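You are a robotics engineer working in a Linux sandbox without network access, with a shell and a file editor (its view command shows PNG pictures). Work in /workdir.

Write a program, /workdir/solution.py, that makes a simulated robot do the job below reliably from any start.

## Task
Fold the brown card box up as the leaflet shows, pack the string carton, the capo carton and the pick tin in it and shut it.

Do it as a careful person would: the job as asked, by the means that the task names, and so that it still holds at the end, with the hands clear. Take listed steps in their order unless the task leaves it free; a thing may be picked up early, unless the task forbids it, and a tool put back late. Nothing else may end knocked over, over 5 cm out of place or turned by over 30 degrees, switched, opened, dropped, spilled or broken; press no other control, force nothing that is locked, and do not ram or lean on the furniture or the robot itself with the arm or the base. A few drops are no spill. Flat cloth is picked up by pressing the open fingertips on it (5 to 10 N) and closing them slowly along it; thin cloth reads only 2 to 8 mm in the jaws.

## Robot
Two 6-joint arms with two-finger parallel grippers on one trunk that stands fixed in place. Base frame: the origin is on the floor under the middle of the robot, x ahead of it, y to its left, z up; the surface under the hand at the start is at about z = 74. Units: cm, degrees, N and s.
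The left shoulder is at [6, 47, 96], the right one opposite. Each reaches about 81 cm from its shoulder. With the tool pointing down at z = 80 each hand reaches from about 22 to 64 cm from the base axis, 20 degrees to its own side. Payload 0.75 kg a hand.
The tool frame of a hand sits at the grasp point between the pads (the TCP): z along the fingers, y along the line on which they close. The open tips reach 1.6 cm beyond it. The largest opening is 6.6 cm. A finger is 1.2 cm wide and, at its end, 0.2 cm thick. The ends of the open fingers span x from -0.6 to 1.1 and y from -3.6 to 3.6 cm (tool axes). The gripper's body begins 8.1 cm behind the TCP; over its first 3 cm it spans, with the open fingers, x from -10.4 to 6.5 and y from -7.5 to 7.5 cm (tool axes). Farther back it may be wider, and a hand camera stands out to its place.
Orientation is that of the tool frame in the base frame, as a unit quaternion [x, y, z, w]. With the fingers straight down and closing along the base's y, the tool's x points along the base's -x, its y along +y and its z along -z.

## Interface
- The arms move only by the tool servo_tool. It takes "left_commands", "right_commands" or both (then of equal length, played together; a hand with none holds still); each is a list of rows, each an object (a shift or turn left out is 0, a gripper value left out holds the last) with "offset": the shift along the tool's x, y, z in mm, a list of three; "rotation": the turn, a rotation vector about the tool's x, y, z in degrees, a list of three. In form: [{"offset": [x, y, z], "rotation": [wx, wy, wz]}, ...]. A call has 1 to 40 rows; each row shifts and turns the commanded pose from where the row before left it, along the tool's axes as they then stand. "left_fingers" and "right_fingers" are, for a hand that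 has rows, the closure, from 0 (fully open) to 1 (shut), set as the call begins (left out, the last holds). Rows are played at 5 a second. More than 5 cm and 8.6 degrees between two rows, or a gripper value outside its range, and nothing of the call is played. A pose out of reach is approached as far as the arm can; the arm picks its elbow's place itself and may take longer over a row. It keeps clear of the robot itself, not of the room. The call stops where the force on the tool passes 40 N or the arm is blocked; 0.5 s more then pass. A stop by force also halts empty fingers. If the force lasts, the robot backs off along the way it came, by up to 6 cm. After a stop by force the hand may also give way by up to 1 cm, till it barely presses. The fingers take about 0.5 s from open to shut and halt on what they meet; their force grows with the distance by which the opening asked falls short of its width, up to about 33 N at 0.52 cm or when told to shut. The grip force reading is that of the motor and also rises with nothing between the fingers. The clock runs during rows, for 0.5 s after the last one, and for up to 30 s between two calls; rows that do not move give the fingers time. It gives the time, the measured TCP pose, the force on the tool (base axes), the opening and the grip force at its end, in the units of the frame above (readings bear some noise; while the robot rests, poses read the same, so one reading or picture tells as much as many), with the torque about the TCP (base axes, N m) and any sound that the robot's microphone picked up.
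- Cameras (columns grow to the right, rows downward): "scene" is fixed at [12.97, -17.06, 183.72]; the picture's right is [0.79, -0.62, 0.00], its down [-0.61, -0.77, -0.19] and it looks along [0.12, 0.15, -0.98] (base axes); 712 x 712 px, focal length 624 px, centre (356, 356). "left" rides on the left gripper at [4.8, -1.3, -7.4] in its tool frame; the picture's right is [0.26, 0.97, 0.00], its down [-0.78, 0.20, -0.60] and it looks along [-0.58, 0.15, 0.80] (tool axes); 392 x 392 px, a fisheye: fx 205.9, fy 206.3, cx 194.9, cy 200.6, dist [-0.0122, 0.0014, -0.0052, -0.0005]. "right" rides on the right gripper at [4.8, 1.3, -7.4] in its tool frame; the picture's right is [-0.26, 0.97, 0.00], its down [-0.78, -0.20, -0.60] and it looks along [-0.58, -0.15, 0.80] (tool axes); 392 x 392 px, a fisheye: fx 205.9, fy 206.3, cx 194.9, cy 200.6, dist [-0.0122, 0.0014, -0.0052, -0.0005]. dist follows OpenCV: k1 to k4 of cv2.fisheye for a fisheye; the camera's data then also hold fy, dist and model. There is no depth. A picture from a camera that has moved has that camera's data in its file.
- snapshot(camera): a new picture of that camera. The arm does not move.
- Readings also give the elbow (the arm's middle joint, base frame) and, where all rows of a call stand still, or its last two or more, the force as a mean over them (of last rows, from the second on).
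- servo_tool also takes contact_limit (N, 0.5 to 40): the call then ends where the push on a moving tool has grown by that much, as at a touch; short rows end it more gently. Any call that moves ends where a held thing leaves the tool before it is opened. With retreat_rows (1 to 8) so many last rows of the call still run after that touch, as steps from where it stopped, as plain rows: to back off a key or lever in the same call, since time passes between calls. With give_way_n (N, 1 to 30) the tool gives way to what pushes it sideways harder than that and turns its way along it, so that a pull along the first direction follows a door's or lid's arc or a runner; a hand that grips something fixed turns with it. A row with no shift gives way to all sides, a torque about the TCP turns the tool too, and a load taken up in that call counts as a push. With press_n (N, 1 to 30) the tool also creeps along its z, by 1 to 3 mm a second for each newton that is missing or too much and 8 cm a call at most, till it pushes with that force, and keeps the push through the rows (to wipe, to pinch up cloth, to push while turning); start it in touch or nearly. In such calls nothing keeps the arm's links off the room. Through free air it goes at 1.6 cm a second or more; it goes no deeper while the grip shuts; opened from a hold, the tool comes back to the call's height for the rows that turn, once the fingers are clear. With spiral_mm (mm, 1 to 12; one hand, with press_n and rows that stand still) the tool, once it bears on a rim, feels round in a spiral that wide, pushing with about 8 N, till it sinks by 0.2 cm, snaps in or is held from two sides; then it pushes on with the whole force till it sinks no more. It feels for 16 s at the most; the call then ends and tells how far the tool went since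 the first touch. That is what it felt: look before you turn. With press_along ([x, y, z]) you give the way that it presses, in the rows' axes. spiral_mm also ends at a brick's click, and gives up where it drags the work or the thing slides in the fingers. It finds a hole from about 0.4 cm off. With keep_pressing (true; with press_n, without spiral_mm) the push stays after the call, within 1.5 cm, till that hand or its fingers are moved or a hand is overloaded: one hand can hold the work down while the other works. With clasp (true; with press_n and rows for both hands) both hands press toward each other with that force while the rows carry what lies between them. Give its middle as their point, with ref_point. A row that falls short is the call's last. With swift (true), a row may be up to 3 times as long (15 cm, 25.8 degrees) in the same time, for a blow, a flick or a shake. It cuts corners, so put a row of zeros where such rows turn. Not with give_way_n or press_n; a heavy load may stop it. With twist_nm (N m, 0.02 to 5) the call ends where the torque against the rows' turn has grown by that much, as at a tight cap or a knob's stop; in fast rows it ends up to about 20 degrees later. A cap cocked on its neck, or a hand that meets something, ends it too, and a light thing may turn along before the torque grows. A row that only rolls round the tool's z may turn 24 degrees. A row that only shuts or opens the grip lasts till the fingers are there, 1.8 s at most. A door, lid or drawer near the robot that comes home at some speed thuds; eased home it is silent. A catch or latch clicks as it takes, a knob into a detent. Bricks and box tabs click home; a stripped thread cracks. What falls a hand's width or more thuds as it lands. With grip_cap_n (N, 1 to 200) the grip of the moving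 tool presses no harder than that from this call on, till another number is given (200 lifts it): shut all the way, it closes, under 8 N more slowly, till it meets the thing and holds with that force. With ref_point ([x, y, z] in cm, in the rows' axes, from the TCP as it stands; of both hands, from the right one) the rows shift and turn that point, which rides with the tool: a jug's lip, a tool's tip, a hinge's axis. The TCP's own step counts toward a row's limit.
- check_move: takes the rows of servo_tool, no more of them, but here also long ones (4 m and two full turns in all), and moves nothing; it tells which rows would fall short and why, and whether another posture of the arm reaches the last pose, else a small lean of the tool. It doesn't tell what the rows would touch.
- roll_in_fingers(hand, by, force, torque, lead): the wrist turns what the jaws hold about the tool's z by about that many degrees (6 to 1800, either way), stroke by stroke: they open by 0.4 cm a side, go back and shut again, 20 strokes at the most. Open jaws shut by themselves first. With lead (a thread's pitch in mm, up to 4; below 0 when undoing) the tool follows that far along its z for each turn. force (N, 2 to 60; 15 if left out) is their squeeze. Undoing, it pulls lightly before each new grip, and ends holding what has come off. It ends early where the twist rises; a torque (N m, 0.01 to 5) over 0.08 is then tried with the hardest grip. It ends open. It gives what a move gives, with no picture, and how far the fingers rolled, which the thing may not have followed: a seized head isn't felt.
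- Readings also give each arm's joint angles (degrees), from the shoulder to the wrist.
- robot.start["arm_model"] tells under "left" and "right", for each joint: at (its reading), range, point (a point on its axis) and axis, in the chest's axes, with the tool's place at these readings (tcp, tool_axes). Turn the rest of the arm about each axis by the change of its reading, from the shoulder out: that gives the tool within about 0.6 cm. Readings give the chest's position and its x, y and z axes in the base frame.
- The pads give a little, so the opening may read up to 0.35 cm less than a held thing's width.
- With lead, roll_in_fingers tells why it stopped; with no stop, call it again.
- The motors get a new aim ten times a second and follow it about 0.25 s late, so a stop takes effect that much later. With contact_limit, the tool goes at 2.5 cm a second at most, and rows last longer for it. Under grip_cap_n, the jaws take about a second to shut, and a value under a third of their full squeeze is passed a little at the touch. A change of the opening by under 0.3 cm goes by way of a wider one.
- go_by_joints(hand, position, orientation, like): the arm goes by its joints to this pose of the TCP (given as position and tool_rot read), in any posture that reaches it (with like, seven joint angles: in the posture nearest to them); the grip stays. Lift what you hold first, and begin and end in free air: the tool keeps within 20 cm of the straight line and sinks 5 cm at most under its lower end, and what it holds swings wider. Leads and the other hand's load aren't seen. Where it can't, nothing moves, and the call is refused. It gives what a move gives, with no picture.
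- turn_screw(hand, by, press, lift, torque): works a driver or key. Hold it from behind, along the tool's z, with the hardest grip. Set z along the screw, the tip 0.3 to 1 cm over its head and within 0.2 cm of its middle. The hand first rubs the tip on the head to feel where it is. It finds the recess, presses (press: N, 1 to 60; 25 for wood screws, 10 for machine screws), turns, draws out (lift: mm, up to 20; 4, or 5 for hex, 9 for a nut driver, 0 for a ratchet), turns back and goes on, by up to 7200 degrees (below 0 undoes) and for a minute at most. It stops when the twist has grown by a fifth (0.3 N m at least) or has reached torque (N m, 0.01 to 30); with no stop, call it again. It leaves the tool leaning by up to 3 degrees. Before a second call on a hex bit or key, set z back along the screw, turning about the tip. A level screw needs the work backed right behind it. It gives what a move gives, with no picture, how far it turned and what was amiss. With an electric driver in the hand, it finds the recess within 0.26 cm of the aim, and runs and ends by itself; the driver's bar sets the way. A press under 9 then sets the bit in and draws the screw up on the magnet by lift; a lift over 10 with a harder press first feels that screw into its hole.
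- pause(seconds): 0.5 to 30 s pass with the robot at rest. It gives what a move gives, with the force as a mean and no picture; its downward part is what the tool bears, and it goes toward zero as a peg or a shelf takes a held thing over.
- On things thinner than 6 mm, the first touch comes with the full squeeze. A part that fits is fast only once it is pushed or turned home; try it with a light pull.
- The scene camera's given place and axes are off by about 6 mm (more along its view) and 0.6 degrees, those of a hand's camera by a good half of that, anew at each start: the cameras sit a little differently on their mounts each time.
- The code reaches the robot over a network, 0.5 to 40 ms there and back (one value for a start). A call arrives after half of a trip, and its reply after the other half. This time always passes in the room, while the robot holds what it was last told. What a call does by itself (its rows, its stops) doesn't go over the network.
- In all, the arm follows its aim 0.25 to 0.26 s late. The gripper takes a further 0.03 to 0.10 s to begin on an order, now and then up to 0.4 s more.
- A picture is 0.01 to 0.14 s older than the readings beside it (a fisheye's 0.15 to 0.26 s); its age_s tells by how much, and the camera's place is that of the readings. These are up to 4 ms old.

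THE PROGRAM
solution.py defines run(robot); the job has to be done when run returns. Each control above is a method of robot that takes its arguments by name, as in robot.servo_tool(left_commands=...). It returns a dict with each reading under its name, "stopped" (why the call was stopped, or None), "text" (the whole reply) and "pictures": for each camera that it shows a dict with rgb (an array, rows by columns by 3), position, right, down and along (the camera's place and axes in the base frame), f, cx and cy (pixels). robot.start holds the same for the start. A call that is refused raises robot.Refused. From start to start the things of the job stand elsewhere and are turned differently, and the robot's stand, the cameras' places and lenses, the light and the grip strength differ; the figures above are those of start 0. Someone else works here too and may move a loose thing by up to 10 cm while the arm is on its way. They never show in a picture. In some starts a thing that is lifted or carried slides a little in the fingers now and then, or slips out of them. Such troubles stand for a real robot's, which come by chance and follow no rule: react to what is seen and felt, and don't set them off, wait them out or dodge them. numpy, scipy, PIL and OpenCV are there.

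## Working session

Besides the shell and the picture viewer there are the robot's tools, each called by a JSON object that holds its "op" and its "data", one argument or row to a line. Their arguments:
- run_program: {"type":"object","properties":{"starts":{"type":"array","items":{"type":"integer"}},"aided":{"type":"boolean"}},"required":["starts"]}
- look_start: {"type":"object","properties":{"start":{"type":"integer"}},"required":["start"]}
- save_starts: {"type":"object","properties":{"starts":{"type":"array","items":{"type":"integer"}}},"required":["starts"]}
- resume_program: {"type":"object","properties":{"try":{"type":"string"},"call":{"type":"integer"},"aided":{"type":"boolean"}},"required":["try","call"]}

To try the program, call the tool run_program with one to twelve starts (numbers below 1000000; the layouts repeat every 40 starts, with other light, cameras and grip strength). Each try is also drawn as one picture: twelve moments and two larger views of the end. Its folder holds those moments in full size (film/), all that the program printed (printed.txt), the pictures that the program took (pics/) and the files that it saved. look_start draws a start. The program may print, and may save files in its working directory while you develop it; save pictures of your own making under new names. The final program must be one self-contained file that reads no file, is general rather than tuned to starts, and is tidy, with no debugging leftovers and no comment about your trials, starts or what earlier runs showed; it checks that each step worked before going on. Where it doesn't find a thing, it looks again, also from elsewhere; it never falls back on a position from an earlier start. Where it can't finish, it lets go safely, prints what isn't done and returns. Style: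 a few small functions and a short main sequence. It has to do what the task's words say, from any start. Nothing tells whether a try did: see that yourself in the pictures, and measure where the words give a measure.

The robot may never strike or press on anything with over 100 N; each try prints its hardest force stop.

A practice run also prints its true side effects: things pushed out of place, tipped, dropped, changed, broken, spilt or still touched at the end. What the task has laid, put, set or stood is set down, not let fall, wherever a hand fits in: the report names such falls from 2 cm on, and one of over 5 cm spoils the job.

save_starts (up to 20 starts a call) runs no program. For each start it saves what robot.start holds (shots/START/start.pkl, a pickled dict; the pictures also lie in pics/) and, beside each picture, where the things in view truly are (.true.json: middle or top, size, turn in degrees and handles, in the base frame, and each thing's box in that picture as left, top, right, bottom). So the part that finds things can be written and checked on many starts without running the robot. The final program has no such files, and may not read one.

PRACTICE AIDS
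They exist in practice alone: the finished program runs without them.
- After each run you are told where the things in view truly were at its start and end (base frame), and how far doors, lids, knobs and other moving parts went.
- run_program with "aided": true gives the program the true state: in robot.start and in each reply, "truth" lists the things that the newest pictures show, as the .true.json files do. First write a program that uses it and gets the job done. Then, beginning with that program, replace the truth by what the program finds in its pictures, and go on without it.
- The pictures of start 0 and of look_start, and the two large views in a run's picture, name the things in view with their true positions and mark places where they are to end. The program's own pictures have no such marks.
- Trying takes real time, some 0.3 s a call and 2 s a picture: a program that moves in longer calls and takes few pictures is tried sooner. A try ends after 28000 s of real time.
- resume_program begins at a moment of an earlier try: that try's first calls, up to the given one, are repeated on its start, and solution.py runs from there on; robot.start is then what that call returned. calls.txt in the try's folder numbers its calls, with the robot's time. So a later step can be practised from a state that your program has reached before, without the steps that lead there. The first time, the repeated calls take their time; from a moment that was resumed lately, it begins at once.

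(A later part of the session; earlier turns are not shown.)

{"op": "resume_program", "data": {
  "try": "052_start32",
  "call": 219,
  "aided": true
}}

```text
start 32: the program ran to its end; ended at 865 s after 198 calls; force stops 0; side effects: none; picture: runs/063_start32/film.png
truly, at the start (base frame, cm): brown card box middle [35.5, 6.3, 74.1], turned 168.0 degrees; string carton middle [36.6, -40.9, 74.8], turned -72.0 degrees; brown card box inside top [35.5, 6.1, 74.3], turned 168.0 degrees; capo carton middle [50.9, -27.3, 74.8], turned -43.0 degrees; pick tin middle [30.6, 34.7, 74.8], turned -61.0 degrees; brown card box front wall middle [37.8, 17.4, 74.1], turned to -0.0 degrees (shut 90.0, open 0.0); brown card box right side middle [23.5, 8.8, 74.1], turned to 0.0 degrees (shut 90.0, open 0.0); brown card box wall top middle [38.4, 20.3, 74.1], turned to -0.0 degrees (shut 90.0, open 0.0); brown card box right front ear middle [25.8, 19.8, 74.1], turned to -0.0 degrees (shut 90.0, open 0.0); brown card box back wall middle [33.2, -4.8, 74.1], turned to -0.0 degrees (shut 90.0, open 0.0); brown card box left side middle [47.6, 3.8, 74.1], turned to 0.0 degrees (shut 90.0, open 0.0); brown card box inner wall middle [39.0, 23.2, 74.1], turned to -0.0 degrees (shut 90.0, open 0.0); brown card box lid middle [31.0, -15.4, 74.1], turned to 0.0 degrees (shut 90.0, open 0.0); brown card box left front ear middle [49.8, 14.8, 74.1], turned to -0.0 degrees (shut 90.0, open 0.0); brown card box right lid wing middle [19.9, -13.5, 74.1], turned to 0.0 degrees (shut 90.0, open 0.0); brown card box right back ear middle [21.2, -2.3, 74.1], turned to 0.0 degrees (shut 90.0, open 0.0)
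truly, at the end (base frame, cm): brown card box middle [39.2, 1.1, 74.2], turned -174.0 degrees; string carton middle [36.6, -40.9, 74.8], turned -72.0 degrees; brown card box inside top [39.2, 0.9, 74.3], turned -174.0 degrees; capo carton middle [51.5, -40.9, 74.8], turned 0.0 degrees; pick tin middle [30.6, 34.7, 74.8], turned -61.0 degrees; brown card box right lid wing middle [30.5, -22.5, 74.2], turned to 0.0 degrees (shut 90.0, open 0.0); brown card box lid middle [41.7, -20.9, 74.1], turned to 0.0 degrees (shut 90.0, open 0.0); brown card box lid flap middle [42.9, -31.2, 74.2], turned to 0.3 degrees (shut 90.0, open 0.0); brown card box right back ear middle [33.4, -8.0, 76.8], turned to 88.6 degrees (shut 90.0, open 0.0); brown card box back wall middle [40.5, -10.2, 74.2], turned to -0.0 degrees (shut 90.0, open 0.0); brown card box left lid wing middle [50.7, -20.2, 76.2], turned to 95.5 degrees (shut 90.0, open 0.0); brown card box left back ear middle [46.9, -6.6, 76.9], turned to 86.9 degrees (shut 90.0, open 0.0); brown card box right side middle [29.6, 0.0, 76.8], turned to 89.2 degrees (shut 90.0, open 0.0); brown card box wall top middle [38.2, 9.4, 79.5], turned to 79.0 degrees (shut 90.0, open 0.0); brown card box right front ear middle [31.5, 8.6, 76.8], turned to 89.6 degrees (shut 90.0, open 0.0); brown card box front wall middle [38.2, 9.7, 76.8], turned to 89.6 degrees (shut 90.0, open 0.0)
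truly, parts that move: brown card box front wall turns from 90 (shut) to 0 (open) degrees: -0 at the start, -0.5 to 90.5 on the way, 89.6 at the end; brown card box right side turns from 90 (shut) to 0 (open) degrees: 0 at the start, 0 to 89.4 on the way, 89.2 at the end; brown card box wall top turns from 90 (shut) to 0 (open) degrees: -0 at the start, -0.3 to 80.8 on the way, 79 at the end; brown card box right front ear turns from 90 (shut) to 0 (open) degrees: -0 at the start, -0 to 152 on the way, 89.6 at the end; brown card box back wall turns from 90 (shut) to 0 (open) degrees: -0 at the start, -1.7 to 0.2 on the way, -0 at the end; brown card box left side turns from 90 (shut) to 0 (open) degrees: 0 at the start, 0 to 88.8 on the way, 88.7 at the end; brown card box inner wall turns from 90 (shut) to 0 (open) degrees: -0 at the start, -0 to 128.8 on the way, 100 at the end; brown card box lid turns from 90 (shut) to 0 (open) degrees: 0 at the start, -0.6 to 0.1 on the way, 0 at the end
```

```bash
cd /workdir && ./B 1; ./L 063 6 | grep -v "settle\|pinch_rim\|press:\|prise\|resume\|stopped" | tail -n +7
```

```text
== runs/063_start32
DONE 4 fold_ears front call 240 t502 real35
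DONE 5 fold_ears back call 247 t513 real43
250 LOOK close_front:1123 n=430 moved[ 0.  0. -0.] err[-0.51 -0.35 -0.63] front -0.1/-0.0 top -0.0/-0.1 inner -0.1/0.1 cpu1.8 
275 LOOK close_front:1132 n=340 moved[ 0.04  0.06 -0.01] err[-0.55 -0.42 -0.72] front 32.6/34.2 top -0.1/1.4 inner 24.5/19.3 cpu4.5 
  ! 308 heard: click, click
315 LOOK close_front:1141 n=416 moved[ 0.06  0.   -0.65] err[-0.51 -0.36 -0.5 ] front 91.6/89.6 top 80.0/79.3 inner 100.0/99.8 cpu3.8 
DONE 6 close_front call 315 t652 real160
357 LOOK gauge:995 n=494 moved[ 0.16  0.17 -0.83] err[-0.47 -0.38  0.25] fw 97.4/95.8 cpu3.2 
DONE 7 fold_up far wing call 357 t746 real240
  SNAG 416 Snag("the near wing can't be lifted") ['fold_up:975', 'prise:936']
UNFINISHED dev: too many snags
END front=90 ns=89 top=79 nfe=90 fs=89 inner=100 ffe=90 nbe=89 fw=96 fbe=87
265 hold:900 R[-0.06 4.51 1.04] e[-0.06 0.  -0.1] F[3 5 3] w0.02/15  
269 LOOK close_front:1128 n=299 moved[ 0.14  0.1  -0.08] err[-0.49 -0.38 -0.7 ] cpu1.7 
270 scoop_front:1050 L[-4.95 -21.9  0.51] e[0.07 -0.25 0.02] F[7 -1 4] w0.00/3  
271 scoop_front:1052 L[-5.24 -9.42 8.57] e[-0.23 -0.05 0.21] F[7 -4 4] w0.00/3  front=71 top=10 inner=36 box(38.9,2.5,173,0)
272 scoop_front:1053 L[-5.07 -18.55 11.45] e[-0.07 -0.26 -0.04] F[0 0 -5] w0.00/3  front=34 top=1 inner=19
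273 close_front:1131 L[-5.13 -20.88  9.19][-5.12 -16.23 13.84] e[-0.12 -0.26 0.03] F[0 0 -4] w6.57/0   box(39.0,2.5,173,0)
275 LOOK close_front:1132 n=340 moved[ 0.04  0.06 -0.01] err[-0.55 -0.42 -0.72] front 32.6/34.2 top -0.1/1.4 inner 24.5/19.3 cpu4.5 
276 crease_inner_wall:1063 L[-0.17 -20.73  8.14][-0.15 -15.22 11.73] e[-0.15 0.06 0.01] F[-8 1 -3] w6.57/0  
277 crease_inner_wall:1064 L[0.07 -18.   3.46][0.04 -12.49  7.03] e[0.06 -0.26 0.02] F[5 -2 3] w6.57/0  
279 crease_inner_wall:1066 L[-0.14 -14.99  5.22] e[-0.12 -0.01 -0.01] F[6 -2 2] w0.21/20  
280 crease_inner_wall:1068 L[-0.13 -13.43  2.34] e[-0.15 -0.32 -0.18] F[7 -8 4] w0.21/20  front=5 top=10 inner=113
281 crease_inner_wall:1069 L[-0.17 -13.12  5.49] e[-0.18 -0.19 -0.26] F[3 -2 -4] w0.21/20  front=34 top=3 inner=69
282 crease_inner_wall:1070 L[-0.21 -14.34  6.01][-0.22 -11.42  5.22] e[-0.22 0.04 -0.13] F[-3 2 -4] w3.02/0  front=27 top=1 inner=65
283 crease_inner_wall:1071 L[-4.94 -20.99  9.51][-4.93 -18.37 11.] e[0.07 -0.02 0.26] F[-1 0 3] w3.02/0  front=24 inner=63
284 roll_over_ears:1085 L[-4.83 -18.54  1.58][-4.82 -15.96  5.89] e[0.18 -0.03 -0.18] F[6 1 3] w5.02/0  
285 roll_over_ears:1086 L[-5.35 -9.63 4.03][-5.34 -7.05 8.44] e[-0.33 -0.5 -0.09] F[6 -5 -2] w5.11/2  front=81
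286 roll_over_ears:1089 L[-5.08 -9.05 4.01][-5.08 -5.32 7.13] e[-0.07 -0.02 -0.16] F[0 -3 -3] w4.86/1  front=90 inner=72
287 roll_over_ears:1089 L[-5.05 -8.98 3.95][-5.04 -4.87 5.91] e[-0.04 0.02 -0.02] F[7 -5 3] w4.56/0  top=5 inner=87
288 roll_over_ears:1089 L[-5.12 -8.92 3.64][-5.15 -4.88 4.39] e[-0.13 0.06 0.36] F[8 -8 5] w4.11/1  top=8 inner=107 ffe=90
289 roll_over_ears:1089 L[-5.26 -8.94 2.97][-5.28 -5.35 3.25] e[-0.26 0.04 0.38] F[9 -10  7] w3.60/2  top=9 inner=122
290 roll_over_ears:1089 L[-5.33 -8.91 2.45][-5.34 -5.68 2.47] e[-0.31 0.15 0.67] F[9 -11 10] w3.23/5  top=12 inner=129
291 roll_over_ears:1089 L[-5.33 -8.9  2.44][-5.34 -6.23 2.45] e[-0.31 0.22 0.95] F[-6 2 8] w2.67/10  top=19
292 roll_over_ears:1089 L[-5.32 -8.89 2.41][-5.32 -6.94 2.43] e[-0.28 0.27 0.93] F[-1 -2 1] w1.95/17  top=31 inner=127
293 roll_over_ears:1089 L[-5.32 -8.9  2.4][-5.31 -7.39 2.42] e[-0.28 0.39 0.92] F[-8 3 4] w1.51/14  top=41 fs=87 inner=125
294 roll_over_ears:1091 L[-5.33 -8.88 2.37][-5.33 -7.82 2.37] e[-0.3  0.19 0.88] F[1 -4 2] w1.06/20  top=49
295 roll_over_ears:1095 L[-5.33 -8.92 2.38][-5.33 -7.8  2.38] e[0.  -0.01 0.01] F[0 1 -4] w1.12/9  top=51 inner=123
296 rise:324 R[-0.18 4.15 7.24] e[-0.02 -0.12 0.08] F[0 0 -5] w0.02/15   box(39.0,2.5,172,0)
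297 press_tabs_home:1104 R[6.85 -6.96 7.24] e[-0.14 0.03 0.05] F[3 11 1] w0.02/16  top=53
299 LOOK press_tabs_home:1106 n=390 moved[ 0.08  0.06 -0.13] err[-0.47 -0.36  0.16] cpu1.7 
300 press_tabs_home:1107 R[6.73 -7.89 6.62] e[-0.26 0.16 0.02] F[4 13 0] w0.02/15   box(39.1,2.5,172,0)
304 press_tabs_home:1110 R[6.82 -8.01 5.68] e[-0.18 0.03 0.18] F[2 5 8] w0.02/15  top=54 inner=121 box(39.1,2.5,172,1)
305 press_tabs_home:1110 R[6.8 -8.16 5.62] e[-0.2 -0.11 0.12] F[2 9 16] w0.02/16  top=56 back=-2
306 press_tabs_home:1110 R[6.79 -8.19 5.58] e[-0.21 -0.13 0.08] F[3 6 22] w0.02/15  top=59 inner=120 box(39.0,2.5,172,2)
307 press_tabs_home:1110 R[6.79 -8.17 5.55] e[-0.22 -0.11 0.05] F[0 1 27] w0.02/16  top=62 inner=118 box(39.0,2.6,172,1)
  ! 308 heard: click, click
308 press_tabs_home:1110 R[6.78 -8.06 5.36] e[-0.22 -0.01 -0.14] F[4 11 32] w0.02/15  top=81 fs=89 inner=100
309 rise:324 R[6.7 -8.12 6.69] e[-0.08 -0.07 -0.16] F[-2 -5 -4] w0.02/16  back=0 box(39.1,2.6,172,0)
310 press_tabs_home:1116 R[4.28 29.9 24.] e[-0.18 -0.14 0.14] F[-4 -4 1] w0.02/15   box(39.1,2.5,172,0)
311 close_front:1138 L[-5.38 -11.66  2.47][-5.4 -5.07 2.51] e[-0.14 -0.08 0.12] F[0 0 0] w6.59/0  top=79
312 rise:324 L[-5.4 -11.73  9.46][-5.44 -5.14 9.51] e[-0.03 -0.07 -0.] F[1 0 -4] w6.59/0  
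313 withdraw:605 L[12.26 -26.65 24.21][11.36 -20.12 24.25] e[-0.03 0.07 0.37] F[-6 5 0] w6.59/0  
315 LOOK close_front:1141 n=416 moved[ 0.06  0.   -0.65] err[-0.51 -0.36 -0.5 ] front 91.6/89.6 top 80.0/79.3 inner 100.0/99.8 cpu3.8 
DONE 6 close_front call 315 t652 real160
```

```bash
cd /workdir; ls; wc -l src/*
```

```text
B
L
build.py
cal21.pkl
old
old2
ov.py
pics
runs
sheet.py
shots
solution.py
src
start0
t10.py
t11.py
t12.py
v
vt.py
  324 src/a_kin.py
  251 src/b_see.py
  699 src/c_job.py
  110 src/z_dev.py
 1384 total
```

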